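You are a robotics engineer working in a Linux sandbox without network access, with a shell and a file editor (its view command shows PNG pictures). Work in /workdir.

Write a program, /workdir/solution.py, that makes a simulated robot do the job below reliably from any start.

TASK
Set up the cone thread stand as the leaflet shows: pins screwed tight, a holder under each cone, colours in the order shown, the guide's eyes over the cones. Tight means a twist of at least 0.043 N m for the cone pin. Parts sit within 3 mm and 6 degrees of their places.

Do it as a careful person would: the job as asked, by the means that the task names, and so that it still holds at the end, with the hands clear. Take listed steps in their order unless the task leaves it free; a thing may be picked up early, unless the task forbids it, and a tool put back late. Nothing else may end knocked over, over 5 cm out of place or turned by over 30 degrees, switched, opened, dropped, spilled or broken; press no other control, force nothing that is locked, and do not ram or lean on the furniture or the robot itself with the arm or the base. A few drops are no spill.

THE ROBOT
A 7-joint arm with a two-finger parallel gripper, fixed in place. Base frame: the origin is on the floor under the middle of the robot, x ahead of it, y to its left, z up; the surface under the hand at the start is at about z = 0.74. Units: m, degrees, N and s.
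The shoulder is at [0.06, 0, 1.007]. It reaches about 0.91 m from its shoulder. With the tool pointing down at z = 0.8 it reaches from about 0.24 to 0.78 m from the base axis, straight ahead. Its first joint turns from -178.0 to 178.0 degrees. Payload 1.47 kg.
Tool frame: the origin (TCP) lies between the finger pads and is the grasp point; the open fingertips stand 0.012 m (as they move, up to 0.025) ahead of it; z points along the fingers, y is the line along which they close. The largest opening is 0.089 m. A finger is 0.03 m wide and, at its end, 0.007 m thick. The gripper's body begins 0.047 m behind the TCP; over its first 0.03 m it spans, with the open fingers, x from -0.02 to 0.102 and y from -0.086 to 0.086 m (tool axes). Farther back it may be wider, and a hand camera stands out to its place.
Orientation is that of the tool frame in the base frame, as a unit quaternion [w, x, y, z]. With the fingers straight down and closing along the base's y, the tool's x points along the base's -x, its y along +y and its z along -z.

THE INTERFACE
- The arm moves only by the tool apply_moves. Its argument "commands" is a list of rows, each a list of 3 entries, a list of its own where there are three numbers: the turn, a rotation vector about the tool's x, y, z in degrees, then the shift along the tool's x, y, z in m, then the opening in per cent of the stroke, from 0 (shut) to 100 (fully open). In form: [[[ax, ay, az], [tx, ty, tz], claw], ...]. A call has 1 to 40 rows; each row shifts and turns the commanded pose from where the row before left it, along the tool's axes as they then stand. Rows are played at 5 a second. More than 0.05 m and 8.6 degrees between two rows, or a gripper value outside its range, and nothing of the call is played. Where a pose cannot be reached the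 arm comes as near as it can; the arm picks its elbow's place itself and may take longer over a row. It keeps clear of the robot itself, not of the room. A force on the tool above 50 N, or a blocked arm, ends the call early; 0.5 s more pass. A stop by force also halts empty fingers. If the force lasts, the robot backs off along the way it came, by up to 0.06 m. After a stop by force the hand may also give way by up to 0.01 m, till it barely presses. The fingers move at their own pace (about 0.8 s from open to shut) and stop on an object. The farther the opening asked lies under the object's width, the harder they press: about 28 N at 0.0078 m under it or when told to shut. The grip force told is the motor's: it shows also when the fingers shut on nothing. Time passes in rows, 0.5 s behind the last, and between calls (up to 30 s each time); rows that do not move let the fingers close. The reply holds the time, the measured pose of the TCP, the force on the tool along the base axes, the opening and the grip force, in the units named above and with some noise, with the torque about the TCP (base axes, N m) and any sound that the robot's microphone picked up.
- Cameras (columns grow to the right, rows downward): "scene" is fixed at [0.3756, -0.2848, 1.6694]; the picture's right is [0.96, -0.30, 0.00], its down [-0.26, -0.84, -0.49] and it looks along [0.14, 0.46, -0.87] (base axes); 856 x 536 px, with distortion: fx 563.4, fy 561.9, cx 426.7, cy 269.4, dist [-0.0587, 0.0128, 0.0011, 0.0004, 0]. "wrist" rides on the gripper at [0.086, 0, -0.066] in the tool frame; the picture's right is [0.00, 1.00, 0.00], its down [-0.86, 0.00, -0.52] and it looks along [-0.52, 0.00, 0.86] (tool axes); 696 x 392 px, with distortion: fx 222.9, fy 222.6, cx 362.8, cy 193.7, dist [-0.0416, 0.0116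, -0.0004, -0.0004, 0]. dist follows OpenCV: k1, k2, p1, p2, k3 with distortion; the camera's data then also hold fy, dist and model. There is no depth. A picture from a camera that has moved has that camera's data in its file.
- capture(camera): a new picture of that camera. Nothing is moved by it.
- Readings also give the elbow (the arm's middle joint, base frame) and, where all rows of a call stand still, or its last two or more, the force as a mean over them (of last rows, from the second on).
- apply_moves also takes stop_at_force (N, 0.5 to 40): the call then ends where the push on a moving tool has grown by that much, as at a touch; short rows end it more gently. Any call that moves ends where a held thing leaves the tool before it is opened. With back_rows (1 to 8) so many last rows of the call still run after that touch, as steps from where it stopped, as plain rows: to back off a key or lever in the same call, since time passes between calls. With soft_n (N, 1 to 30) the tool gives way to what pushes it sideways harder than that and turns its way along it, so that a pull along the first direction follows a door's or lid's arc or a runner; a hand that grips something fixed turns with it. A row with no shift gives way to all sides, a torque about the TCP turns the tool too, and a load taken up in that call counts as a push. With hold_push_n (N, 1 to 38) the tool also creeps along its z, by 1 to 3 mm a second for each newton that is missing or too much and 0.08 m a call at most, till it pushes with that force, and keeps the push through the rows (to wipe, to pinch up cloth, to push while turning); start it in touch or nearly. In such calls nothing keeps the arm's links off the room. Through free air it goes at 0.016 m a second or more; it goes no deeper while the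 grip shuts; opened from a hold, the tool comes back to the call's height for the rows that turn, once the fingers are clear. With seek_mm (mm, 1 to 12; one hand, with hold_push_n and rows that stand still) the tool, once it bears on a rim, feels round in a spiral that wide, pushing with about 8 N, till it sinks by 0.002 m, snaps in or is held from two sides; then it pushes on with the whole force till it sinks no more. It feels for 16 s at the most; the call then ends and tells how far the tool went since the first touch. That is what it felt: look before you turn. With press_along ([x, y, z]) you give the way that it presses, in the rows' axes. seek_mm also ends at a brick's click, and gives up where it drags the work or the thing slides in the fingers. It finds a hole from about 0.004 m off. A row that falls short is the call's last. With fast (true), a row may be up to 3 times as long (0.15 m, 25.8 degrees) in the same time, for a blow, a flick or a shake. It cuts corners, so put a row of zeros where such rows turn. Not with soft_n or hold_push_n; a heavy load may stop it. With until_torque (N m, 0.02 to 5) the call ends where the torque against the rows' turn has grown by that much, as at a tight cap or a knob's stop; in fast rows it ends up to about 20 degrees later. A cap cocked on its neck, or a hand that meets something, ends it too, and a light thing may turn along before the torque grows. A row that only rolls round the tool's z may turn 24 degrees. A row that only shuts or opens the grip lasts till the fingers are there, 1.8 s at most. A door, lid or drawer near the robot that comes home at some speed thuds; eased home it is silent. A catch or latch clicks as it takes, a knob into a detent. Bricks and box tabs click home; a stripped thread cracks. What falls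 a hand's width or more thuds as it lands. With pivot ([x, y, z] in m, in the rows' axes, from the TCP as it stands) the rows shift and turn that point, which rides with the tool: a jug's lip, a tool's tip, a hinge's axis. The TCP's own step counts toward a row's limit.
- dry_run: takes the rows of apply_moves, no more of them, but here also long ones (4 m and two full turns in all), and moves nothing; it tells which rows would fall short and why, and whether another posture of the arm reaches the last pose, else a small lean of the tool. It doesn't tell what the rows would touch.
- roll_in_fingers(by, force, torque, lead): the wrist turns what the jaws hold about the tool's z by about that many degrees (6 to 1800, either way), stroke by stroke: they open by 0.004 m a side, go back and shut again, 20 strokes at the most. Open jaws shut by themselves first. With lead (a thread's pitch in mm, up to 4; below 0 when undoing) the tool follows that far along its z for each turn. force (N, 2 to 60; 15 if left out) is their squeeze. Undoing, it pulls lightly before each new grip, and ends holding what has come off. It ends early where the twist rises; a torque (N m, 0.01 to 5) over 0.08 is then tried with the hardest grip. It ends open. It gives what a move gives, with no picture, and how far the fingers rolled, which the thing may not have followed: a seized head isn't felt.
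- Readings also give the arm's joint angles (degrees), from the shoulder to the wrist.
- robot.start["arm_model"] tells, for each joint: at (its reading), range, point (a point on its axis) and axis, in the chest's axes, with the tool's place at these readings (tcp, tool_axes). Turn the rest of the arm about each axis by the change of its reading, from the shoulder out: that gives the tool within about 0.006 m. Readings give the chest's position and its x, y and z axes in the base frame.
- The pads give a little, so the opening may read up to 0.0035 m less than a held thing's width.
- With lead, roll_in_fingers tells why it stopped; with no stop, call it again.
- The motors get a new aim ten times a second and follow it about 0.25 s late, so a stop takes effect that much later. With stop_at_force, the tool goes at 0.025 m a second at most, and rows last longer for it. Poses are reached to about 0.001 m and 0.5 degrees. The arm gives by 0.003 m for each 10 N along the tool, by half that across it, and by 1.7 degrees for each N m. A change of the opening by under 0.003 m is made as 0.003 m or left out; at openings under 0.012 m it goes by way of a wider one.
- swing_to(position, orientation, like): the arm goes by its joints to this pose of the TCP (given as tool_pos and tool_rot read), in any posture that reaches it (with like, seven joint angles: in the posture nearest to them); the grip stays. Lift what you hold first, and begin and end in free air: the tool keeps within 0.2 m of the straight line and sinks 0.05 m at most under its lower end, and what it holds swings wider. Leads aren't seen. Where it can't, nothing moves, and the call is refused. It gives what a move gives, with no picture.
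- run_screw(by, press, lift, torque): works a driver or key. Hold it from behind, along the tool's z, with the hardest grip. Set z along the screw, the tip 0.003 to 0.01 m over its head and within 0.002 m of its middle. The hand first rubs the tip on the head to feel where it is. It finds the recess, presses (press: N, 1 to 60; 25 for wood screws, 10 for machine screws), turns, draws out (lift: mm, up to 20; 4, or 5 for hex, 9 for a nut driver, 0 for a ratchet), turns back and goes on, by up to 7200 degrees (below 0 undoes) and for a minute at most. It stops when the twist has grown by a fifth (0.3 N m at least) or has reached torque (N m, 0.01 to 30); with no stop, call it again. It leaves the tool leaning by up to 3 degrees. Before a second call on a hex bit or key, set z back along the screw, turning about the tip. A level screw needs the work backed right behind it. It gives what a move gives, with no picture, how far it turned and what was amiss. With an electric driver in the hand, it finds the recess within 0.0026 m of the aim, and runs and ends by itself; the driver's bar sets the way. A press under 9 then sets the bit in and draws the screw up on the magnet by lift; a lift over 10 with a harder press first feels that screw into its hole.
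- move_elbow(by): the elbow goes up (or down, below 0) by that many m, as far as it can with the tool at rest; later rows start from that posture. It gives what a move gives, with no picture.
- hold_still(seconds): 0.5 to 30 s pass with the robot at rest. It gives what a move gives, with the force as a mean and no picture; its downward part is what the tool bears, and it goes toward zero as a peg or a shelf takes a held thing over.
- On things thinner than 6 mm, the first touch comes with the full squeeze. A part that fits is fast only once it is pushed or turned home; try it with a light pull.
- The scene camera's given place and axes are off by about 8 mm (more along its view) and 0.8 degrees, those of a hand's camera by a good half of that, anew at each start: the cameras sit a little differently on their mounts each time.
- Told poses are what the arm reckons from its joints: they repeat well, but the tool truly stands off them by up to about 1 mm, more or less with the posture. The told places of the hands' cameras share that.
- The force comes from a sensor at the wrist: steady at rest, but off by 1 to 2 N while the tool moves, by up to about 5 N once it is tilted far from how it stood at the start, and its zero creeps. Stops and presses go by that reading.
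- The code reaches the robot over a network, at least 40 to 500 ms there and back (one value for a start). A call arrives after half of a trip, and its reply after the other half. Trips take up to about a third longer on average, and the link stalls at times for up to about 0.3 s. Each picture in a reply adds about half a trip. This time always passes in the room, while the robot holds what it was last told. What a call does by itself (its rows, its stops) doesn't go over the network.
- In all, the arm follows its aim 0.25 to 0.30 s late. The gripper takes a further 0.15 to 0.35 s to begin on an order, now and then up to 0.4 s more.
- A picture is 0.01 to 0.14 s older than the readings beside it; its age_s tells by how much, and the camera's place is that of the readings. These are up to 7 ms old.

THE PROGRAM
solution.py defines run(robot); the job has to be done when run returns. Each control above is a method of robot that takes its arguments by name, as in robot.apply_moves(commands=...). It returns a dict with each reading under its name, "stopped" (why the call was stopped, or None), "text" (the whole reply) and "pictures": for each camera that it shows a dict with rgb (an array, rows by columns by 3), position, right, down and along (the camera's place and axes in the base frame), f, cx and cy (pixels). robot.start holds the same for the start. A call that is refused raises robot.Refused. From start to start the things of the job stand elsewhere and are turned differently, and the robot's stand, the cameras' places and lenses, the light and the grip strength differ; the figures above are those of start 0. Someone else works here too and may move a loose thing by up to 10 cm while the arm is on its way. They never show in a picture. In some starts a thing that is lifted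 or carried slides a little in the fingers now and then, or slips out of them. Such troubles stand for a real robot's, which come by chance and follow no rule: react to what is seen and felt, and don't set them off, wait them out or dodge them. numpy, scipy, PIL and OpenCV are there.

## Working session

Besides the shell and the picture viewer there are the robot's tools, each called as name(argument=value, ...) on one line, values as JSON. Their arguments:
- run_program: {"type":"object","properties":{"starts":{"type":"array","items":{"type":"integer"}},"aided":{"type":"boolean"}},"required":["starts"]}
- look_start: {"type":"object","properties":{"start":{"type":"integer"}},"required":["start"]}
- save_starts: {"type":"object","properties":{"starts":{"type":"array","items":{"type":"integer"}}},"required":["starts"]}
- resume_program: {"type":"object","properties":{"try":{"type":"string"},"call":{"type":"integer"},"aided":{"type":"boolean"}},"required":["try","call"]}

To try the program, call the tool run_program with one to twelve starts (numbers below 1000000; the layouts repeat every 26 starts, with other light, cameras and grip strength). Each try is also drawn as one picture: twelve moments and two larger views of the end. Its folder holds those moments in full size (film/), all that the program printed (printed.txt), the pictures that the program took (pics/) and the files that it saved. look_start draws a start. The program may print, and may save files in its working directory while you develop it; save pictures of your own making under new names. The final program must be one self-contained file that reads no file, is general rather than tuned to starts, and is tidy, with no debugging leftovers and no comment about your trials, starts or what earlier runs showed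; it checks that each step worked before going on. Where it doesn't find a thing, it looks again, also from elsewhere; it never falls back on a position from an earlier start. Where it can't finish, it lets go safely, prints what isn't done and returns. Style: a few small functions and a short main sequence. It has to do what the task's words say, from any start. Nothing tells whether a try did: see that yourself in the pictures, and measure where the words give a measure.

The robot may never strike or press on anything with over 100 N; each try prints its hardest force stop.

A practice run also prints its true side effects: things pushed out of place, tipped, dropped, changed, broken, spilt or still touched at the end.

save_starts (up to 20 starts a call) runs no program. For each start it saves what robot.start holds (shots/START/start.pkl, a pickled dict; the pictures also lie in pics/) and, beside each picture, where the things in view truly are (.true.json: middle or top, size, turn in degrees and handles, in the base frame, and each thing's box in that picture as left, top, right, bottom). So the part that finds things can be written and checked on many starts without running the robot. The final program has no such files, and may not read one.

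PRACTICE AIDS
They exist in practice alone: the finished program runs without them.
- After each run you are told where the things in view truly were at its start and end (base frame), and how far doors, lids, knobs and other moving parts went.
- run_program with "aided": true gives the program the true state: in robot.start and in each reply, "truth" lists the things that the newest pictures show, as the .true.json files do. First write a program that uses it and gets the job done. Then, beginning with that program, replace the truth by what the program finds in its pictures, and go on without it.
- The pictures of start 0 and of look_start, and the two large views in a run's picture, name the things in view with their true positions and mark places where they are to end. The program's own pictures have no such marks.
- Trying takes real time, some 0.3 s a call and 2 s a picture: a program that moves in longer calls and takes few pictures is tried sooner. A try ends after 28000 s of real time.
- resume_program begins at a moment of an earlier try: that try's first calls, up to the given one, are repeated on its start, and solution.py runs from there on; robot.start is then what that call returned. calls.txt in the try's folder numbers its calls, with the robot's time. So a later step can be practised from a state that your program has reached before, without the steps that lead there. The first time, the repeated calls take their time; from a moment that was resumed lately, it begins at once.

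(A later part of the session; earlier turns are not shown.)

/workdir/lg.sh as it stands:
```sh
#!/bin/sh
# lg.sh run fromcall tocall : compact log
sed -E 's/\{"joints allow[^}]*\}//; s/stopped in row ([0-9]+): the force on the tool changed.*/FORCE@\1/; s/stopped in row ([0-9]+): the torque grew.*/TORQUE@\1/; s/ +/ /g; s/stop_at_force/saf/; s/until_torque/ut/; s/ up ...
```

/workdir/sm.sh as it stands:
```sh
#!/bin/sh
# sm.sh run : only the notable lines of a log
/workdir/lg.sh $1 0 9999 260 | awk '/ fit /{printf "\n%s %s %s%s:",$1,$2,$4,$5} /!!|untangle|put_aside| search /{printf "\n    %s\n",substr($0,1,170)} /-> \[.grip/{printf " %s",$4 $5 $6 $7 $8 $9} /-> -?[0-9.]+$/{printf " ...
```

View /workdir/tmp/v.png

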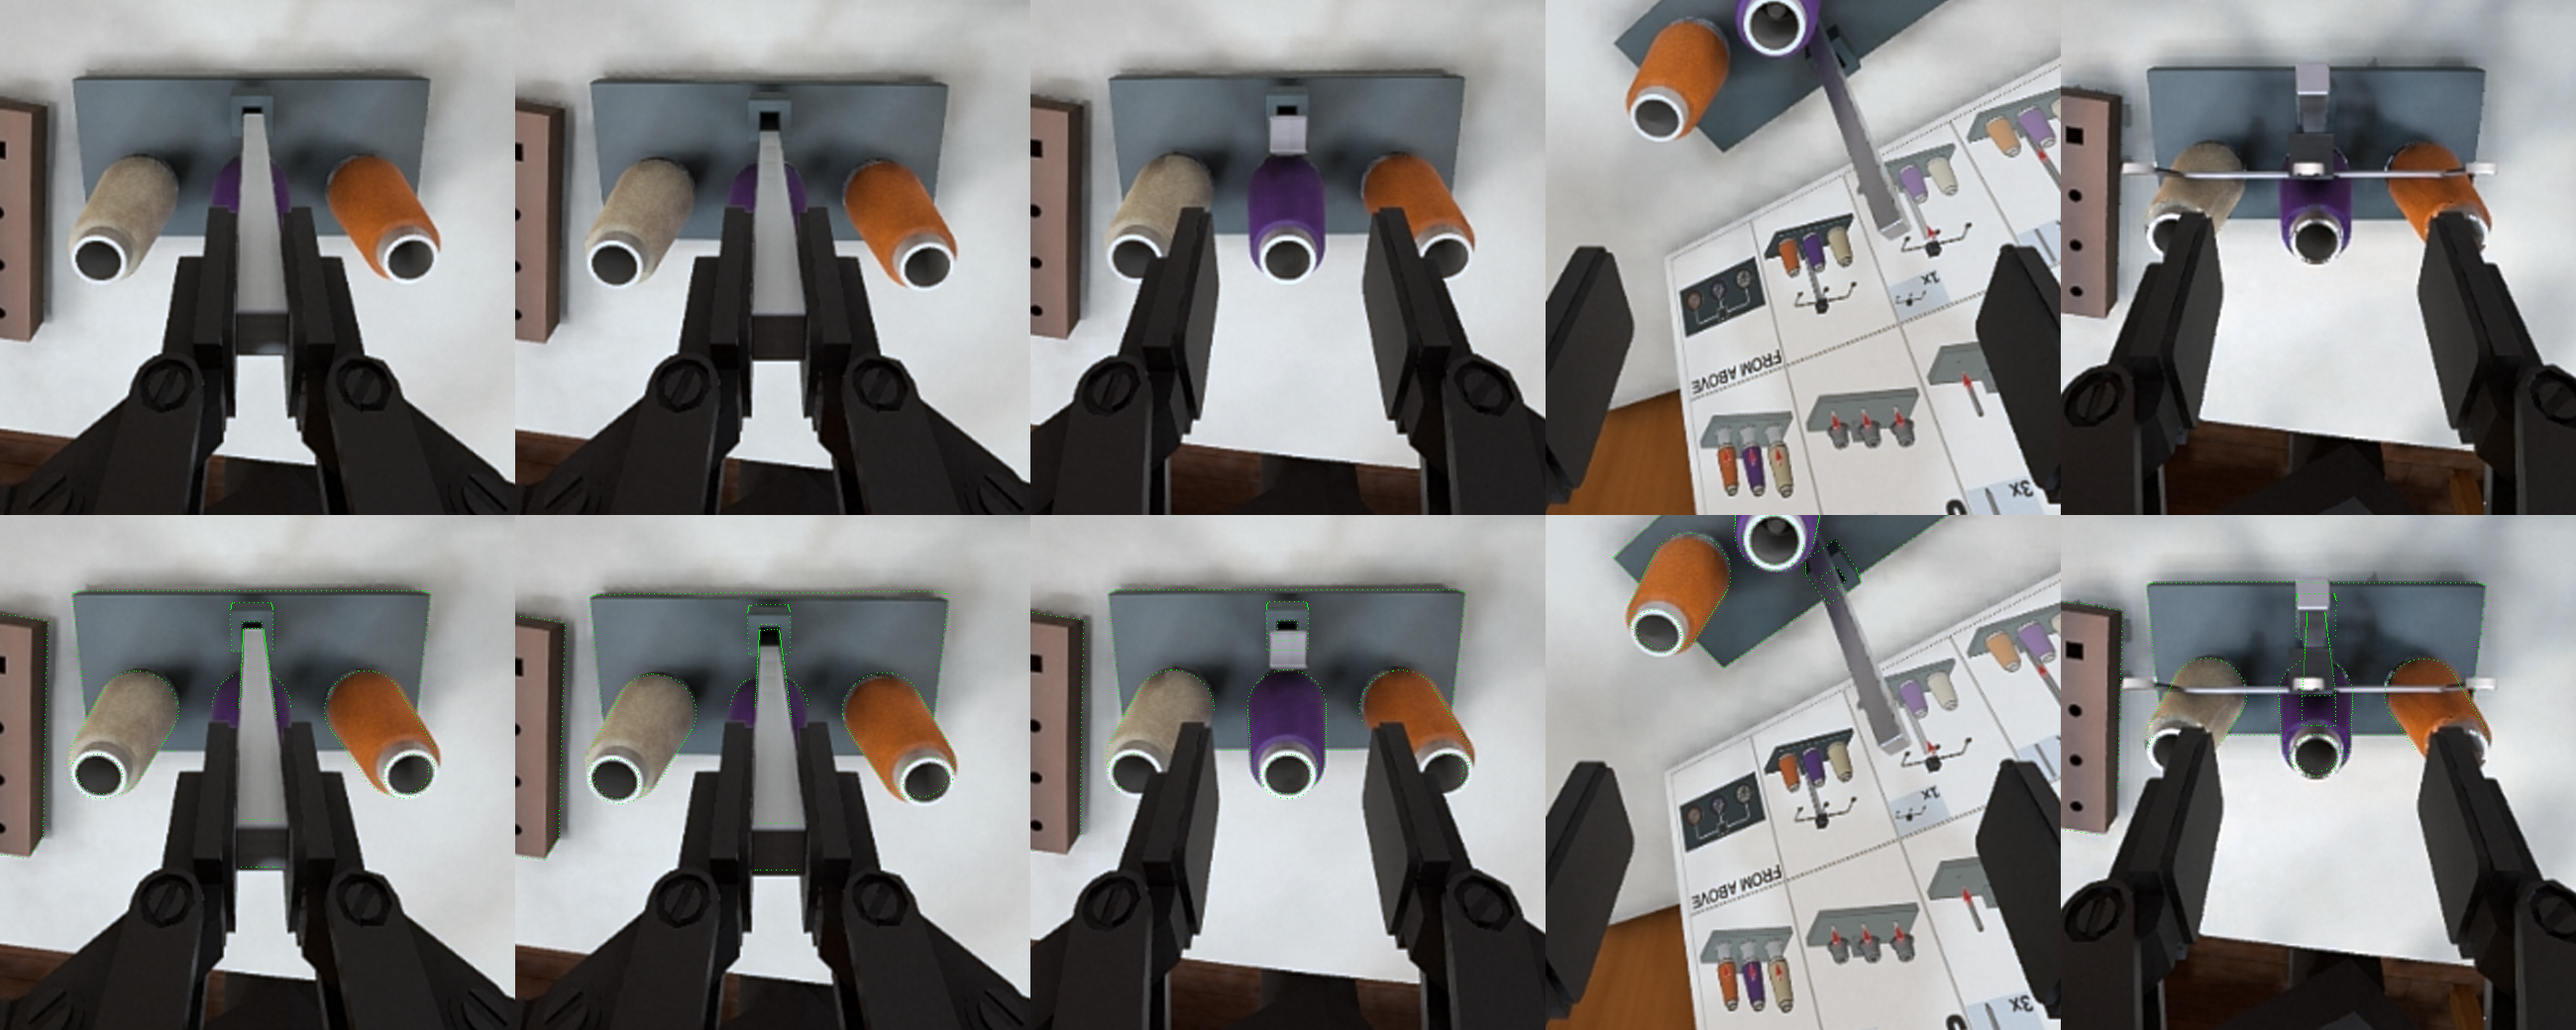

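```bash
cd /workdir && for r in runs/027_* runs/029_*; do r=$(basename $r); echo "$r $(./sm.sh $r | grep -E '^[0-9.]+ #[0-9]+ (mast|guide)' | sed -E 's/^[0-9.]+ #[0-9]+ //; s/\(0,: //' | tr '\n' '|' | cut -c1-200)"; done; echo;  for r in runs/027_* runs/029_*; do r=$(basename $r); echo "$r $(./sm.sh $r | grep -E '^[0-9.]+ #[0-9]+ (pin|holder|cone)' | sed -E 's/^[0-9.]+ #[0-9]+ //; s/\([^ ]*: //; s/\(turn[^)]*\)//g; s/True0/T/; s/pin//; s/holder//; s/cone//' | tr '\n' '|' | tr -s ' '| cut -c1-250)"; done
```

```text
027_start21 mast(turn0t30L145o40s0c3.1) L27.0s True0.52|guide(turn180t45L7o54s10c10.2) L-1.1|
027_start3 mast(turn0t30L145o40s0c3.2) L0.3 True0.95|guide(turn180t60L7o54s10c16.2) L20.0 L20.1 L20.1 L20.0 L0.0 True0.59|
027_start8 mast(turn0t15L145o40s0c2.0) L-0.1 True0.68|guide(turn180t45L7o54s0c12.7) L-0.0 True0.66|
027_start9 mast(turn0t15L145o40s0c2.2) L0.0 True0.68|guide(turn270t30L7o54s0c3.8) L0.1 True0.7|
029_start1 mast(turn0t30L145o40s0c3.2) L27.6p True0.55|guide(turn270t0L7o54s0c4.1) L0.4 True0.71|
029_start10 mast(turn0t15L145o40s0c2.2) L-0.1 True0.88|guide(turn90t30L7o54s0c3.8) L19.8 L19.9 L19.8 L19.7 L-0.4 True0.39|
029_start11 mast(turn0t0L145o40s0c1.2) L-0.1 True0.92|guide(turn180t0L7o54s0c2.2)|
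029_start12 mast(turn0t15L145o40s0c2.1) L0.1 True0.69|guide(turn0t15L7o54s0c3.3) L18.5 L1.0 True0.64|
029_start13 mast(turn0t30L145o40s0c3.2) L-0.3 True0.88|guide(turn180t30L7o54s0c3.8) L0.0 True0.57|
029_start14 
029_start15 mast(turn0t15L145o40s0c1.9) L30.1s L29.1sppp L27.8ppp L27.7ppp L27.3ppp L27.1ppp L27.2ppp|guide(turn270t15L7o54s0c2.9) L0.2|
029_start16 mast(turn0t15L145o40s0c2.0) L1.1 True0.9|guide(turn270t0L7o54s0c2.0) L1.3 True0.73|
029_start2 mast(turn0t30L145o40s0c3.3) L-0.1 True0.48|guide(turn0t0L7o54s0c1.8) L19.9 L-0.0 True0.68|
029_start4 mast(turn0t15L145o40s0c2.2) L27.7p True0.69|guide(turn90t15L7o54s0c2.7) L0.2 True0.46|
029_start5 mast(turn0t15L145o40s0c2.1) L0.1 True0.83|guide(turn180t30L7o54s0c4.4) L-2.1 True0.72|
029_start7 mast(turn0t15L145o40s0c1.8) L0.1 True0.85|guide(turn90t15L7o54s0c2.2) L20.1 L20.1 L20.1 L-0.1 True0.52|

027_start21  L3.3 L-0.2 | L3.2 L0.5 | L3.0 L0.1 | L-0.3 False0.81| L-0.1 T.67| L52.4s False0.93| L1.3 T.93| L1.4 T.89| L0.2 T.95|
027_start3  L3.2 L-0.1 | L22.0 L5.6s L2.8s | L3.3 L0.1 | L10.0s T.69| L69.2s L65.0s L65.2s L66.0s T.63| L68.5s T.66| L-0.0 T.94| L1.5 T.93| L1.7 T.93|
027_start8  L3.0 L0.0 | L3.0 L0.0 | L3.0 L0.1 | L68.6s T.7| L69.0s T.8| L0.4 T.66| L1.1 T.91| L1.1 T.94| L1.1 T.93|
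027_start9  L3.0 L0.1 | L2.8 L0.3 | L2.9 L0.2 | L0.3 T.63| L69.0s T.74| L68.5s L65.8s T.69|| L1.6 T.89| L1.5 T.91|
029_start1  L2.6 L0.5 | L2.8 L0.6 | L3.0 L0.3 | L68.9p T.73| L68.3p T.67| L68.9p T.62| L-0.1 T.92| L0.2 T.9| L0.5 T.93|
029_start10  L3.3 L0.0 | L2.9 L0.0 | L2.8 L0.3 | L0.4 T.71| L69.3p T.67| L0.1 T.64| L0.0 T.96| L1.6 T.92| L0.8 T.94|
029_start11  L3.0 L0.2 | L3.1 L0.2 | L-4.2 L2.8s | L1.1 T.59|| L69.0p T.68| L1.2 T.9| L3.0 T.89| L1.6 T.91|
029_start12  L3.0 L0.0 | L3.1 L0.2 | L3.1 L0.2 | L-0.1 T.71| L-0.0 T.62| L0.0 T.78| L-0.2 T.96| L0.3 T.9| L0.0 T.95|
029_start13  L2.9 L0.1 | L3.0 L0.2 | L3.1 L0.0 || L69.1pp T.66| L69.3p T.63| L-0.1 T.94| L0.2 T.89| L1.5 T.94|
029_start14  L3.9 L0.3 | L2.8 L0.3 | L3.1 L0.1 ||
029_start15  L3.0 L-0.2 | L3.0 L0.1 | L2.9 L-0.1 | L49.6p T.71| L69.3pp T.66| L68.7p T.62| L0.1 T.91| L0.8 T.89| L-0.0 T.92|
029_start16  L3.7 L1.6s | L3.7 L0.0 | L3.7 L0.1 | L69.1ppp T.76| L68.0pp T.66| L68.9p T.67| L6.6ppp T.95| L0.6 T.94| L0.6 T.96|
029_start2  L2.9 L0.2 | L3.0 L0.1 | L2.8 L0.2 | L69.4p T.65| L69.4pp T.62| L68.9pp T.68| L0.8 T.92| L1.1 T.9| L0.0 T.96|
029_start4  L2.9 L0.3 | L3.0 L0.9 | L3.0 L0.2 | L0.2 T.71| L69.7ppp L64.7ppp L65.2ppp L66.5p T.71| L55.3p T.69| L0.0 T.85| L0.5 T.88| L1.4 T.93|
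029_start5  L3.0 L0.2 | L2.8 L0.4 | L3.1 L0.1 | L-0.2 T.7| L69.0ppp L65.6ppp L65.5ppp L64.5p T.62| L2.3 T.59| L0.3 T.96|| L1.3 T.97|
029_start7  L2.8 L0.3 | L3.2 L-0.2 | L3.0 L0.1 | L68.5p T.69| L56.9p T.63| L-0.2 T.67| L0.3 T.91| L0.2 T.89| L-0.3 T.93|
```

```bash
cd /workdir && cat dev/lib.py; cat dev/ed.py; ./lg.sh 029_start14 290 345 230 | cut -c1-230
```

```text
import sys,pickle,json,time,os
sys.path.insert(0,'/workdir');sys.path.insert(0,'/workdir/dev')
for _f in ('p1_shapes','p2_vision','p3_arm','p4_task'):
    _p=f'/workdir/src/{_f}.py'
    if os.path.exists(_p): exec(compile(open(_p).read(),_p,'exec'))
from mont import mont
np.set_printoptions(precision=3,suppress=True,linewidth=200)
KN={'cone stand base':BASE,'cone holder':HOLDER,'thread cone':CONE,'square mast':MAST,'cone pin':PIN,'thread guide':GUIDE}
def tool_of(s):
    p=frame(s['tool_pos']);p[:3,:3]=Rotation.from_quat(np.roll(s['tool_rot'],-1)).as_matrix();return p
def true_parts(T):
    out=[]
    for t in T:
        if t['name'] in KN:
            p=frame([*t['centre'][:2],t['foot_top_z'][0]],t['yaw'])
            if t['name']=='thread guide':p=p@frame([0,.0265,0])
            out.append(Part(KN[t['name']],p))
    m=[p for p in out if p.kind is MAST];pins=[p for p in out if p.kind is PIN]
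    if m and pins and m[0].position[2]<.75:
        far=max(pins,key=lambda p:norm(p.position-m[0].position))
        out.append(Part(RACK,frame([*m[0].position[:2],TABLE],bearing(m[0].position-far.position))@frame([-.07,0,0])))
    return out
def dataset(s):
    log,T=pickle.load(open(f'/workdir/runs/011_start{s}/log.pkl','rb'))
    return [(tag,View(p,tool_of(st),st['grip_width'],np.eye(4))) for tag,p,st in log],true_parts(T)
def draw(v,parts,scale=2,hand=False,crop=None,edges=False):
    im=np.ascontiguousarray((np.clip(v.rgb*200,0,255)).astype(np.uint8)[...,::-1]);im=cv2.resize(im,None,fx=scale,fy=scale,interpolation=cv2.INTER_CUBIC)
    def dot(u,c):
        for x,y in (u+.5)*scale-.5:
            if 0<=x<im.shape[1]-1 and 0<=y<im.shape[0]-1: cv2.circle(im,(int(round(x)),int(round(y))),0 if scale<3 else 1,c,-1)
    for p in parts:
        o=[q for q in parts if q is not p]
        dot(outline(v,p,o)[1],(0,255,0))
        if edges:
            e=match_edges(v,p,o,3);dot(e[1][e[3]>.03],(0,0,255))
    if hand:
        for s in hand_solids(round(v.opening/MM))[:-2]:
            dot(v.project(apply(v.tool,s.outline(apply(inv(v.tool),v.eye),.001)[0])),(255,0,255))
    if crop is not None:
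        c,h=crop;c=(v.project(np.array(c))*scale).astype(int);h=int(h*scale)
        im=cv2.copyMakeBorder(im,h,h,h,h,0);c=np.clip(c,0,[im.shape[1]-2*h,im.shape[0]-2*h]);im=im[c[1]:c[1]+2*h,c[0]:c[0]+2*h]
    return im
KINDS={k.name:k for k in (BASE,RACK,PIN,HOLDER,CONE,MAST,GUIDE)}
def loadD():
    out=[]
    for d,P in pickle.load(open('/workdir/tmp/D.pkl','rb')):
        v=View.__new__(View);v.__dict__.update(d);v.tones={t:np.pad(f,1) for t,f in tone_maps(v.rgb).items()}
        out.append((v,[Part(KINDS[k],p) for k,p in P]))
    return out
import glob
def runlooks(name):
    d=f'/workdir/runs/{name}';L=pickle.load(open(d+'/looks.pkl','rb'));F=sorted(f for f in glob.glob(d+'/pics/*_wrist.png') if not os.path.basename(f).startswith('000'))
    F.sort(key=lambda f:int(os.path.basename(f).split('_')[0]))
    out={}
    for l,f in zip(L,F):
        pic=json.load(open(f[:-3]+'json'));pic['rgb']=cv2.imread(f)[...,::-1].copy()
        l['file']=f;l['pic']=pic;out[l['n']]=l
    return out
def view_of(l):
    v=View(l['pic'],l['tool'],l['opening'],l['mount'])
    P=[Part(KINDS[k],p.copy(),c) for k,p,c,f in l['parts']]
    for p,(k,_,_,f) in zip(P,l['parts']):
        if f:p.carrier=next(q for q in P if q.kind.name==('base' if f is True else f))
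    return v,P
def mkparts(L):
    P=[Part(KINDS[k],p.copy(),c) for k,p,c,f in L]
    for p,(k,_,_,f) in zip(P,L):
        if f:p.carrier=next(q for q in P if q.kind.name==f)
    return P
def drops(run='022'):
    out=[]
    for f in sorted(glob.glob(f'/workdir/runs/{run}_start*/keep.pkl')):
        for i,k in enumerate(pickle.load(open(f,'rb'))):
            if k['truth'] and k['truth'][0]['centre'][2]>.7 and norm(np.array(k['truth'][0]['centre'][:2])-k['at'][:2])<.4:
                k['name']=f.split('start')[1].split('/')[0]+f'.{i}';out.append(k)
    return out
def views_of(k): return [View(p,t,o,k['mount']) for p,t,o in k['views']]
Part.yaw=property(lambda s:bearing(s.pose[:3,0]))
class FakeRobot:
    Refused=ValueError
    start={'tool_pos':[.4,.2,1.08],'tool_rot':[0,0,1,0],'grip_width':.0887}

def dropparts(k):
    P=mkparts(k['parts'])
    if k['name'].startswith('11.'):P=[p for p in P if not(p.kind is CONE and norm(p.position[:2]-[.44,.51])<.06)]
    return P
def edit(p,*pairs):
    p='/workdir/'+p;s=open(p).read()
    for a,b in pairs:
        assert s.count(a)==1,(p,a,s.count(a))
        s=s.replace(a,b)
    open(p,'w').write(s)
P1,P2,P3,P4='src/p1_shapes.py','src/p2_vision.py','src/p3_arm.py','src/p4_task.py'
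 581.0 #290 . 3 [508.5 346.6 826.3] h167.4 t-0.1 F [1. 0.1 0.3] M0.020 w9.9 g28 J27,28,12,104,-8,49,-124 e23 
 582.2 #291 . 3 [507.9 346.9 826.6] h157.5 t-0.1 F [-0.8 0.4 0.6] M0.080 w9.9 g28 J28,28,10,104,-7,49,-115 e20 
 583.5 #292 . 3 [508.4 346.4 826.5] h147.7 t-0.1 F [1. 0.5 0.1] M0.010 w9.9 g28 J30,28,9,104,-6,48,-106 e17 
 584.8 #293 . 3 [508. 346.9 826.5] h137.5 t0.1 F [0.5 0.9 0.3] M0.020 w9.9 g27 J31,28,8,104,-4,49,-97 e14 
 586.1 #294 . 3 [508.5 346.4 826.5] h127.6 t-0.1 F [0.9 2.3 0.3] M0.040 w9.9 g28 J32,28,6,104,-4,49,-88 e11 
 587.3 #295 . 1 [507.6 345.9 826.5] h127.1 t-0.1 F [0.5 0.2 0.4] M0.010 w23.5 g0 J33,28,6,104,-4,49,-87 e11 
 588.6 #296 . 5 [507.9 346.1 826.4] h177.3 t-0.1 F [0.4 0.1 0.5] M0.010 w23.5 g0 J26,28,13,104,-9,49,-134 e26 
 590.3 #296 -> [1. 8. 0. 1. 4.]
 590.3 #296 stroke pin[508.2 346.3 755. ] y56.8 50 0 5
 590.3 #297 . 1 [508. 346.3 826.4] h177.3 t-0.1 F [0.7 0.6 0.5] M0.020 w9.9 g28 J26,28,14,104,-9,49,-134 e26 
 591.5 #298 . 3 [508. 346.4 826.4] h167.4 t-0.1 F [0.3 0.2 0.4] M0.030 w9.9 g28 J27,28,12,104,-8,49,-125 e22 
 592.8 #299 . 3 [508. 346.7 826.4] h157.7 t0.0 F [0.3 0.3 0.4] M0.070 w9.9 g28 J28,28,10,104,-6,49,-116 e20 
 594.1 #300 . 3 [508.2 346.6 826.4] h147.1 t-0.1 F [0.8 0.1 0.2] M0.010 w9.9 g28 J30,28,9,104,-6,49,-106 e17 
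 595.4 #301 . 3 [508.1 346.8 826.4] h137.5 t0.0 F [0.4 2.7 0.4] M0.060 w9.9 g28 J31,28,7,104,-4,48,-97 e14 
 596.7 #302 . 3 [508.6 346.4 826.2] h127.6 t-0.3 F [0.9 1.9 0.5] M0.050 w9.9 g28 J33,28,6,104,-4,49,-87 e11 
 597.9 #303 . 1 [507.7 346.1 826.4] h127.1 t-0.3 F [0.5 0.1 0.6] M0.010 w23.5 g0 J33,28,6,104,-4,48,-87 e11 
 599.2 #304 . 5 [508.2 345.9 826.6] h177.4 t-0.2 F [0.5 0.1 0.2] M0.010 w23.5 g0 J26,28,13,104,-8,49,-134 e25 
 600.9 #304 -> [ 2. 6. -0. 5. 4.]
 600.9 #304 let_go
 600.9 #305 . 1 [508.2 345.9 826.6] h177.4 t-0.2 F [0.4 0.3 0.3] M0.010 w37.7 g0 J26,28,13,104,-8,49,-134 e25 
 602.1 #306 . 4 [507.8 346.5 881.6] h177.4 t-0.1 F [0.2 0.3 0.1] M0.010 w37.7 g0 J26,24,14,101,-7,56,-135 e22 
 603.6 #306 fit holder (-80, -19)
 603.6 #306 next_leg holder[ 635.9 -333.8 740. ] y0.0 place[660.3 296.5 758. ]
 603.6 #306 -> ['grip(turn330 t15 L11 o67 s0 c2.3)', 'place[660.3 296.5 758. ]'] cpu0.9
 603.6 #306 take holder[ 635.9 -333.8 740. ] y0.0 grip(turn330 t15 L11 o67 s0 c2.3)
 603.6 #306 reach_round holder[ 635.9 -333.8 740. ] y0.0 grip(turn330 t15 L11 o67 s0 c2.3)
 603.6 #308 . 36 [ 632.5 -332.3 833.1] h-30.1 t15.0 F [ 0.8 -0.6 0.4] M0.010 w66.6 g0 J-6,40,-30,93,29,39,-18 e71 
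 615.9 #309 . move_ 0 {'by': 0.1} [ 632.5 -332.3 833.4] h-30.1 t15.0 F [ 1.2 -0.5 0.2] M0.010 w66.6 g0 J-11,38,-23,94,22,37,-14 e54 {'out of reach, approached as far as the arm can': 'row 1'}
 617.0 #310 review .
 617.0 #310 -> [] cpu0.7
 617.0 #310 confirm holder[ 635.9 -333.8 740. ] y0.0
 617.0 #310 -> holder[ 635.9 -333.8 740. ] y0.0 0.84
 617.0 #311 . 3 [ 632.6 -331.5 828. ] h-30.1 t15.0 F [ 1.2 -0.7 0.3] M0.010 w66.6 g0 J-11,39,-23,94,23,36,-14 e53 
 619.2 #312 . 4 {'saf': 8} [ 633. -331.2 778.8] h-30.1 t15.0 F [ 1.1 -0.6 0.3] M0.020 w66.6 g0 J-13,44,-20,94,25,31,-16 e54 
 622.3 #313 confirm holder[ 635.9 -333.8 740. ] y0.0 2
 622.3 #313 -> holder[ 635.5 -333.7 740. ] y0.0 0.84
 622.3 #314 . 1 [ 633. -332.2 778.3] h-30.0 t14.9 F [ 1.2 -0.8 0.1] M0.010 w36.7 g28 J-13,44,-20,94,25,31,-16 e53 
 624.8 #315 . 5 [ 633. -332.2 808.6] h-30.0 t14.9 F [ 1.4 -0.5 0.1] M0.000 w36.7 g27 J-12,41,-21,94,23,34,-15 e53 
 626.4 #315 set_down place[660.3 296.5 758. ]
 626.4 #315 aim place[660.3 296.5 758. ]
 626.4 #317 . 34 [648.5 175.4 924.3] h15.9 t14.9 F [1.1 0.3 0.3] M0.010 w0.0 g20 J24,20,-8,104,4,42,-2 e11 stopped in row 26: the held thing left the tool; the commanded pose is now the measured one {'heard': 'thud', 'stopped in r
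 634.4 #317 let_go
 634.4 #318 . 1 [648.5 175.3 924.3] h15.7 t14.9 F [1.1 0.2 0.3] M0.010 w66.6 g0 J24,20,-8,104,4,42,-2 e11 
 636.0 #319 . 4 [647.9 175. 979.7] h15.7 t15.0 F [0.9 0. 0. ] M0.010 w66.6 g0 J24,17,-8,99,3,50,-1 e9 
 637.5 #319 !! TROUBLE the holder slipped out 0.84
 637.5 #319 search holder[651.3 176.3 886. ] y15.9 LOST
 637.5 #320 review . .
 637.5 #320 -> [] cpu0.2
 637.5 #320 scan holder[651.3 176.3 886. ] y15.9 LOST [651.3 176.2 903.1]
 637.5 #322 . 22 [651.9 176. 985.2] h-118.3 t-0.1 F [0.5 0.3 0.2] M0.010 w88.7 g0 J34,32,-26,73,14,78,127 e38 
 643.8 #325 . 16 [651.1 176.6 984.9] h-28.6 t0.2 F [0.4 0. 0.4] M0.000 w88.7 g0 J24,30,-11,74,5,77,42 e16 
 648.0 #328 . 16 [651.2 176.4 984.9] h61.8 t0.1 F [0.6 0.1 0.2] M0.010 w88.7 g0 J16,30,1,74,-0,77,-45 e1 
 652.2 #331 . 16 [651.2 176.9 985.1] h151.6 t0.0 F [0.9 0.2 0.5] M0.010 w88.7 g0 J6,30,16,74,-8,77,-130 e22 
 656.5 #332 review . .
 656.5 #332 -> ['creamcone[ 563.2 -107.8 740. ] y0.0 by 4'] cpu8.2
 656.5 #332 -> holder[612.2 144.9 772. ] y90.2 up81 LOST score 0.21 mid [612.2 161.7 774.7] [] cpu10.9
 656.5 #332 scan holder[651.3 176.3 886. ] y15.9 LOST [596.9 310. 740. ]
 656.5 #334 . 8 [597. 309.6 984.7] h165.1 t0.1 F [1. 0.1 0.4] M0.010 w88.7 g0 J15,32,21,73,-11,78,-129 e31 
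 669.7 #337 . 16 [597. 309.3 984.6] h75.1 t0.2 F [0.5 0.2 0.4] M0.010 w88.7 g0 J25,30,8,73,-4,76,-43 e11 
 673.9 #340 . 16 [597.1 310.8 985.2] h-15.1 t0.2 F [ 0.8 -0.1 0.4] M0.010 w88.7 g0 J36,30,-8,73,4,77,43 e12 
 678.2 #343 . 16 [596.4 308.6 984.9] h-105.0 t0.0 F [0.5 0.1 0.5] M0.010 w88.7 g0 J45,32,-22,73,12,78,128 e32 
 682.4 #344 review . .
 682.4 #344 -> ['creamcone[ 563.5 -104.5 740. ] y0.0 by 3', 'purplecone[431. -88.4 740. ] y0.0 up0 by 5'] cpu8.9
 682.4 #344 -> holder[661.4 295.9 754.1] y161.7 LOST score 0.00 mid [661.4 295.9 771.2] [] cpu10.6
 682.4 #344 scan holder[651.3 176.3 886. ] y15.9 LOST [680. 0. 740.]
```

View /workdir/runs/029_start14/film.png

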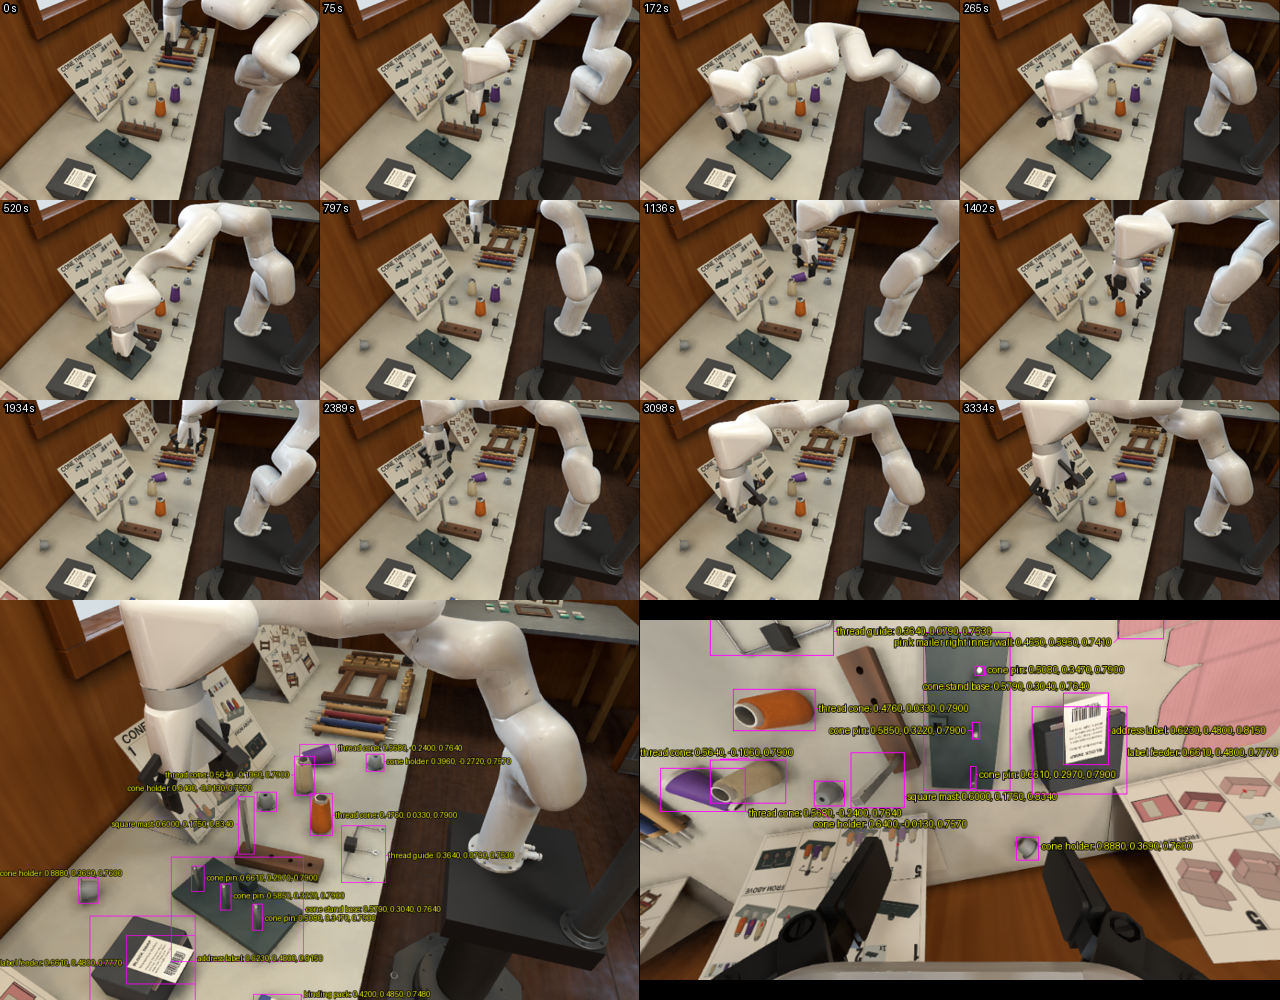

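```bash
cd /workdir && ./lg.sh 029_start14 344 620 200 | awk '{split($1,a,"."); if (a[1]<1140) print}' | grep -vE "^\S+ \S+ +\. (1[0-9]|move_)|review \. \." | cut -c1-200 | head -90
```

```text
 682.4 #344 -> ['creamcone[ 563.5 -104.5 740. ] y0.0 by 3', 'purplecone[431. -88.4 740. ] y0.0 up0 by 5'] cpu8.9
 682.4 #344 -> holder[661.4 295.9 754.1] y161.7 LOST score 0.00 mid [661.4 295.9 771.2] [] cpu10.6
 682.4 #344 scan holder[651.3 176.3 886. ] y15.9 LOST [680. 0. 740.]
 682.4 #346 . 13 [679.2 0.6 984.9] h-134.8 t0.1 F [1. 0.3 0.3] M0.010 w88.7 g0 J21,33,-31,72,17,79,126 e46 
 696.3 #347 . move_ 0 {'by': 0.1} [679.2 0.6 985. ] h-134.8 t0.1 F [0.7 0.3 0.2] M0.010 w88.7 g0 J14,32,-20,73,11,78,129 e30 {'out of reach, approached as far as the arm can': 'row 1'}
 697.5 #350 . 16 [680.4 -0.3 985.1] h-45.0 t0.3 F [1. 0.3 0.3] M0.010 w88.7 g0 J4,30,-6,73,3,77,43 e9 
 701.7 #353 . 16 [680.6 -0.1 985.3] h44.9 t0.0 F [0.5 0.5 0. ] M0.010 w88.7 g0 J-5,31,8,72,-4,77,-43 e11 
 705.9 #356 . 16 [680.1 -0.1 984.9] h134.7 t0.1 F [0.9 0.4 0.6] M0.010 w88.7 g0 J-17,32,24,72,-13,78,-128 e36 
 710.3 #357 -> ['purplecone[428.8 -90.9 740. ] y0.0 by 3'] cpu5.8
 710.3 #357 -> holder[587.4 -91.2 762.8] y-137.9 up78 LOST score 0.17 mid [ 575. -102.4 766.4] [] cpu8.0
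 710.3 #357 scan holder[651.3 176.3 886. ] y15.9 LOST [406.4 200. 740. ]
 710.3 #359 . 14 [406.5 198.6 985. ] h165.2 t-0.3 F [0.9 0. 0.3] M0.010 w88.7 g0 J-8,-18,35,129,11,66,-145 e54 
 721.8 #360 . move_ 0 {'by': 0.1} [406.4 199. 985.2] h165.2 t-0.2 F [0.8 0.3 0.4] M0.010 w88.7 g0 J28,-14,2,129,0,65,-136 e2 {'out of reach, approached as far as the arm can': 'row 1'}
 723.3 #363 . 16 [405.8 200.3 985.3] h75.0 t0.2 F [0.8 0.4 0.4] M0.000 w88.7 g0 J18,-14,11,129,3,66,-48 e14 
 727.6 #366 . 16 [406.9 199.2 985.2] h-14.8 t0.0 F [0.8 0.1 0.5] M0.000 w88.7 g0 J8,-15,20,128,5,66,40 e27 
 731.8 #369 . 16 [406.1 200.4 984.6] h-105.1 t-0.0 F [1.1 0.1 0.5] M0.010 w88.7 g0 J-0,-16,28,128,8,66,128 e39 
 736.1 #370 -> ['creamcone[ 561.5 -104.4 740. ] y0.0 by 3'] cpu7.5
 736.1 #370 -> holder[665.5 296.5 763.6] y110.5 up14 LOST score -0.02 mid [664. 300.3 780.2] [] cpu8.9
 736.1 #370 scan holder[651.3 176.3 886. ] y15.9 LOST [460. 0. 740.]
 736.1 #372 . 10 [459.4 -0.2 985.7] h-135.2 t-0.1 F [1.2 0.3 0.5] M0.000 w88.7 g0 J-15,-14,14,128,4,66,132 e18 
 747.6 #375 . 16 [460.2 -0.4 984.9] h-44.9 t0.3 F [1. 0.3 0.3] M0.000 w88.7 g0 J-5,-14,5,129,1,65,44 e6 
 751.9 #378 . 16 [460.2 -0.2 984.3] h44.9 t-0.1 F [0.9 0.1 0.6] M0.000 w88.7 g0 J4,-14,-4,128,-1,65,-44 e5 
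 756.1 #381 . 16 [460.2 0.1 986.1] h135.0 t0.0 F [1. 0.1 0.6] M0.010 w88.7 g0 J14,-14,-13,128,-4,66,-132 e17 
 760.3 #382 -> ['creamcone[ 563.7 -107.4 740. ] y0.0 by 4'] cpu7.8
 760.3 #382 -> holder[659.9 293.7 759.1] y16.7 up16 LOST score -0.07 mid [664.6 295.1 775.5] [] cpu9.4
 760.3 #382 scan holder[651.3 176.3 886. ] y15.9 LOST [ 406.4 -200. 740. ]
 760.3 #384 . 10 [ 406.3 -200.4 984. ] h105.0 t0.3 F [0.8 0.5 0.5] M0.000 w88.7 g0 J-1,-16,-27,128,-7,66,-129 e38 
 772.4 #387 . 16 [ 406.5 -200.1 984.9] h15.2 t0.3 F [0.9 0.2 0.2] M0.000 w88.7 g0 J-12,-15,-17,129,-4,65,-41 e23 
 776.7 #390 . 16 [ 406.8 -200. 984.4] h-75.2 t-0.1 F [0.7 0. 0.1] M0.010 w88.7 g0 J-21,-14,-8,128,-2,65,47 e11 
 780.9 #393 . 16 [ 407.2 -200.7 985.7] h-164.9 t0.2 F [0.8 0.3 0.3] M0.010 w88.7 g0 J-31,-14,1,128,-0,65,135 e1 
 785.1 #394 -> [] cpu6.5
 785.1 #394 -> holder[ 429.7 -102.2 775. ] y150.6 up175 LOST score 0.16 mid [ 430.9 -102.8 757.9] [] cpu9.0
 785.1 #394 scan holder[651.3 176.3 886. ] y15.9 LOST [ 596.9 -310. 740. ]
 785.1 #396 . 10 [ 596.7 -309.5 984.3] h-164.8 t-0.0 F [1.1 0.1 0.3] M0.010 w88.7 g0 J-30,30,-0,73,0,77,135 e1 
 796.8 #399 . 16 [ 596.8 -308.8 986.1] h-75.1 t0.1 F [0.7 0.1 0.4] M0.010 w88.7 g0 J-40,31,14,73,-8,77,49 e20 
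 801.0 #402 . 16 [ 596.6 -310.5 984.6] h15.1 t0.1 F [0.8 0.2 0.5] M0.000 w88.7 g0 J-50,33,29,73,-16,78,-36 e44 
 805.3 #403 . move_ 0 {'by': 0.1} [ 597.9 -309.5 984.7] h15.3 t0.1 F [ 1.2 1. -0.1] M0.010 w88.7 g0 J-39,31,13,72,-6,77,-42 e18 {'out of reach, approached as far as the arm can': 'row 1'}
 806.5 #406 . 16 [ 595.6 -311.2 984.6] h105.0 t-0.4 F [1.1 0.1 0.3] M0.000 w88.7 g0 J-48,32,26,73,-14,78,-127 e38 
 810.8 #407 -> [] cpu5.8
 810.8 #407 -> holder[644.8 300.8 763.2] y-25.2 up13 LOST score -0.08 mid [648.3 299.2 779.9] [] cpu7.4
 810.8 #407 !! TROUBLE the holder wasn't found 0.0
 810.8 #407 search holder[651.3 176.3 886. ] y15.9 LOST
 810.8 #408 -> [] cpu0.1
 810.8 #408 scan holder[651.3 176.3 886. ] y15.9 LOST [651.3 176.2 903.1]
 810.8 #410 . 17 [650.8 176.3 986.2] h151.6 t0.1 F [0.6 0.4 0.3] M0.010 w88.7 g0 J-10,35,39,73,-21,80,-123 e59 
 822.5 #411 . move_ 0 {'by': 0.1} [650.7 176.5 986.1] h151.6 t0.1 F [1.1 0. 0.4] M0.000 w88.7 g0 J-5,33,31,73,-17,78,-126 e47 {'out of reach, approached as far as the arm can': 'row 1'}
 823.7 #414 . 16 [652.1 176. 985. ] h61.7 t0.2 F [0.7 0.3 0.3] M0.010 w88.7 g0 J5,30,17,74,-8,77,-40 e24 
 827.9 #417 . 16 [650.4 176.3 985.2] h-28.5 t-0.0 F [ 0.6 -0.1 0.5] M0.010 w88.7 g0 J15,29,2,74,-1,76,46 e3 
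 832.1 #420 . 16 [651.2 176.7 984.8] h-118.2 t0.1 F [0.7 0.1 0.4] M0.010 w88.7 g0 J25,30,-12,74,6,77,132 e17 
 836.4 #421 -> [] cpu8.4
 836.4 #421 -> holder[668.4 302.8 751.6] y76.4 up11 LOST score 0.00 mid [669.2 305.9 768.5] [] cpu10.1
 836.4 #421 scan holder[651.3 176.3 886. ] y15.9 LOST [596.9 310. 740. ]
 836.4 #423 . 8 [597.9 310. 985.6] h-105.2 t0.1 F [0.7 0.1 0.2] M0.000 w88.7 g0 J35,31,-7,72,4,77,133 e9 
 848.7 #426 . 16 [597. 310. 985.2] h-15.1 t-0.1 F [0.8 0.4 0.2] M0.000 w88.7 g0 J25,30,7,73,-4,77,47 e10 
 853.0 #429 . 16 [596.8 309.7 985.4] h75.0 t0.0 F [0.8 0.2 0.3] M0.010 w88.7 g0 J16,32,21,73,-11,78,-39 e30 
 857.2 #432 . 16 [596.9 309.9 985.3] h165.2 t-0.1 F [0.8 0.1 0.3] M0.000 w88.7 g0 J6,34,35,73,-19,79,-125 e54 
 861.5 #433 . move_ 0 {'by': 0.1} [596.9 309.9 985.5] h165.2 t-0.1 F [0.9 0.1 0.1] M0.000 w88.7 g0 J12,32,26,73,-14,78,-128 e37 {'out of reach, approached as far as the arm can': 'row 1'}
 862.6 #434 -> ['creamcone[ 563.3 -104. 740. ] y0.0 by 4', 'purplecone[430.7 -89. 740. ] y0.0 up0 by 4'] cpu8.4
 862.6 #434 -> holder[665.4 282.5 752.5] y119.4 up8 LOST score 0.03 mid [664.2 284.6 769.5] [] cpu10.1
 862.6 #434 scan holder[651.3 176.3 886. ] y15.9 LOST [680. 0. 740.]
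 862.6 #436 . 13 [679.9 -0.4 985. ] h135.0 t-0.0 F [1. 0.4 0.3] M0.000 w88.7 g0 J-11,31,15,73,-8,77,-131 e22 
 876.0 #439 . 16 [679.9 -0.4 985.4] h45.0 t0.1 F [0.9 0.4 0.3] M0.010 w88.7 g0 J1,30,-1,73,1,77,-45 e1 
 880.2 #442 . 16 [679.6 -0.5 985.6] h-44.9 t0.0 F [1.1 0.1 0.1] M0.010 w88.7 g0 J10,31,-15,72,8,78,41 e21 
 884.4 #445 . 16 [680. 0.1 984.9] h-135.0 t-0.0 F [0.8 0.2 0.2] M0.000 w88.7 g0 J19,33,-28,72,15,78,127 e43 
 888.6 #446 . move_ 0 {'by': 0.1} [679.9 0.4 985.4] h-135.0 t-0.0 F [0.7 0. 0.2] M0.000 w88.7 g0 J8,31,-12,73,6,77,132 e17 {'out of reach, approached as far as the arm can': 'row 1'}
 889.9 #447 -> ['creamcone[ 562.6 -107. 740. ] y0.0 by 3', 'purplecone[428.3 -91.1 740. ] y0.0 up0 by 3'] cpu7.1
 889.9 #447 -> holder[658.7 301.3 762.9] y162.0 LOST score -0.01 mid [658.7 301.3 780. ] [] cpu8.7
 889.9 #447 scan holder[651.3 176.3 886. ] y15.9 LOST [406.4 200. 740. ]
 889.9 #449 . 14 [407.3 200.5 984.9] h-105.1 t0.1 F [1. 0.2 0.3] M0.000 w88.7 g0 J28,-14,2,128,0,65,135 e3 
 902.0 #452 . 16 [405.9 199.9 984.6] h-14.9 t-0.1 F [0.8 0.3 0.3] M0.010 w88.7 g0 J36,-14,-5,129,-1,66,46 e7 
 906.2 #455 . 16 [405.8 200.3 984.6] h75.0 t0.1 F [0.7 0.3 0.5] M0.000 w88.7 g0 J47,-15,-15,129,-4,65,-41 e21 
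 910.5 #458 . 16 [406.5 199. 984.5] h164.9 t0.1 F [0.7 0.4 0.2] M0.000 w88.7 g0 J55,-15,-24,129,-6,66,-130 e32 
 914.8 #459 -> [] cpu8.7
 914.8 #459 -> holder[666.3 295.8 763.1] y122.4 up13 LOST score -0.00 mid [664.2 299. 779.8] [] cpu10.2
 914.8 #459 scan holder[651.3 176.3 886. ] y15.9 LOST [460. 0. 740.]
 914.8 #461 . 10 [460.2 0.4 985. ] h135.1 t-0.1 F [0.7 0. 0. ] M0.010 w88.7 g0 J42,-18,-38,128,-12,66,-125 e57 
 927.7 #462 . move_ 0 {'by': 0.1} [460. 0.2 985. ] h135.1 t-0.1 F [1. 0.2 0.6] M-0.010 w88.7 g0 J19,-15,-18,128,-5,66,-131 e23 {'out of reach, approached as far as the arm can': 'row 1'}
 929.0 #465 . 16 [460.3 0.2 985.6] h44.8 t-0.1 F [1. 0.2 0.8] M0.000 w88.7 g0 J9,-14,-8,128,-2,66,-43 e10 
 933.3 #468 . 16 [460.2 0.3 984.5] h-44.8 t-0.1 F [1. 0.3 0.4] M0.000 w88.7 g0 J-1,-14,1,128,0,65,44 e1 
 937.6 #471 . 16 [460.1 0.7 984.2] h-135.2 t-0.2 F [0.6 0.1 0.5] M0.000 w88.7 g0 J-11,-14,10,129,3,65,133 e13 
 941.8 #472 -> [] cpu8.0
 941.8 #472 -> holder[640.3 169.3 740.3] y67.7 up38 LOST score -0.03 mid [644.3 179.1 753.8] [] cpu9.6
 941.8 #472 scan holder[651.3 176.3 886. ] y15.9 LOST [ 406.4 -200. 740. ]
 941.8 #474 . 10 [ 406.6 -200.1 985.7] h-164.8 t-0.0 F [0.6 0.3 0.4] M0.000 w88.7 g0 J-26,-14,-4,128,-1,66,136 e5 
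 954.1 #477 . 16 [ 406.9 -200.3 984.9] h-74.9 t0.1 F [0.9 0.5 0.6] M0.000 w88.7 g0 J-16,-14,-13,128,-4,66,48 e17 
 958.4 #480 . 16 [ 407.1 -200.4 984.6] h14.9 t-0.0 F [0.8 0.4 0.3] M0.010 w88.7 g0 J-6,-15,-22,128,-6,66,-40 e30 
 962.6 #483 . 16 [ 405.8 -199.5 984.5] h104.8 t-0.1 F [ 0.9 -0.1 0.4] M0.010 w88.7 g0 J5,-17,-32,128,-10,66,-127 e46 
 966.9 #484 . move_ 0 {'by': 0.1} [ 405.9 -199.6 984.4] h104.8 t-0.1 F [0.9 0. 0.5] M0.010 w88.7 g0 J5,-17,-32,128,-10,66,-127 e46 {'out of reach, approached as far as the arm can': 'row 1'}
 968.0 #485 -> [] cpu7.4
 968.0 #485 -> holder[ 429.9 -101.9 775.4] y59.5 up172 LOST score 0.28 mid [ 428.8 -103.9 758.4] [] cpu10.0
```

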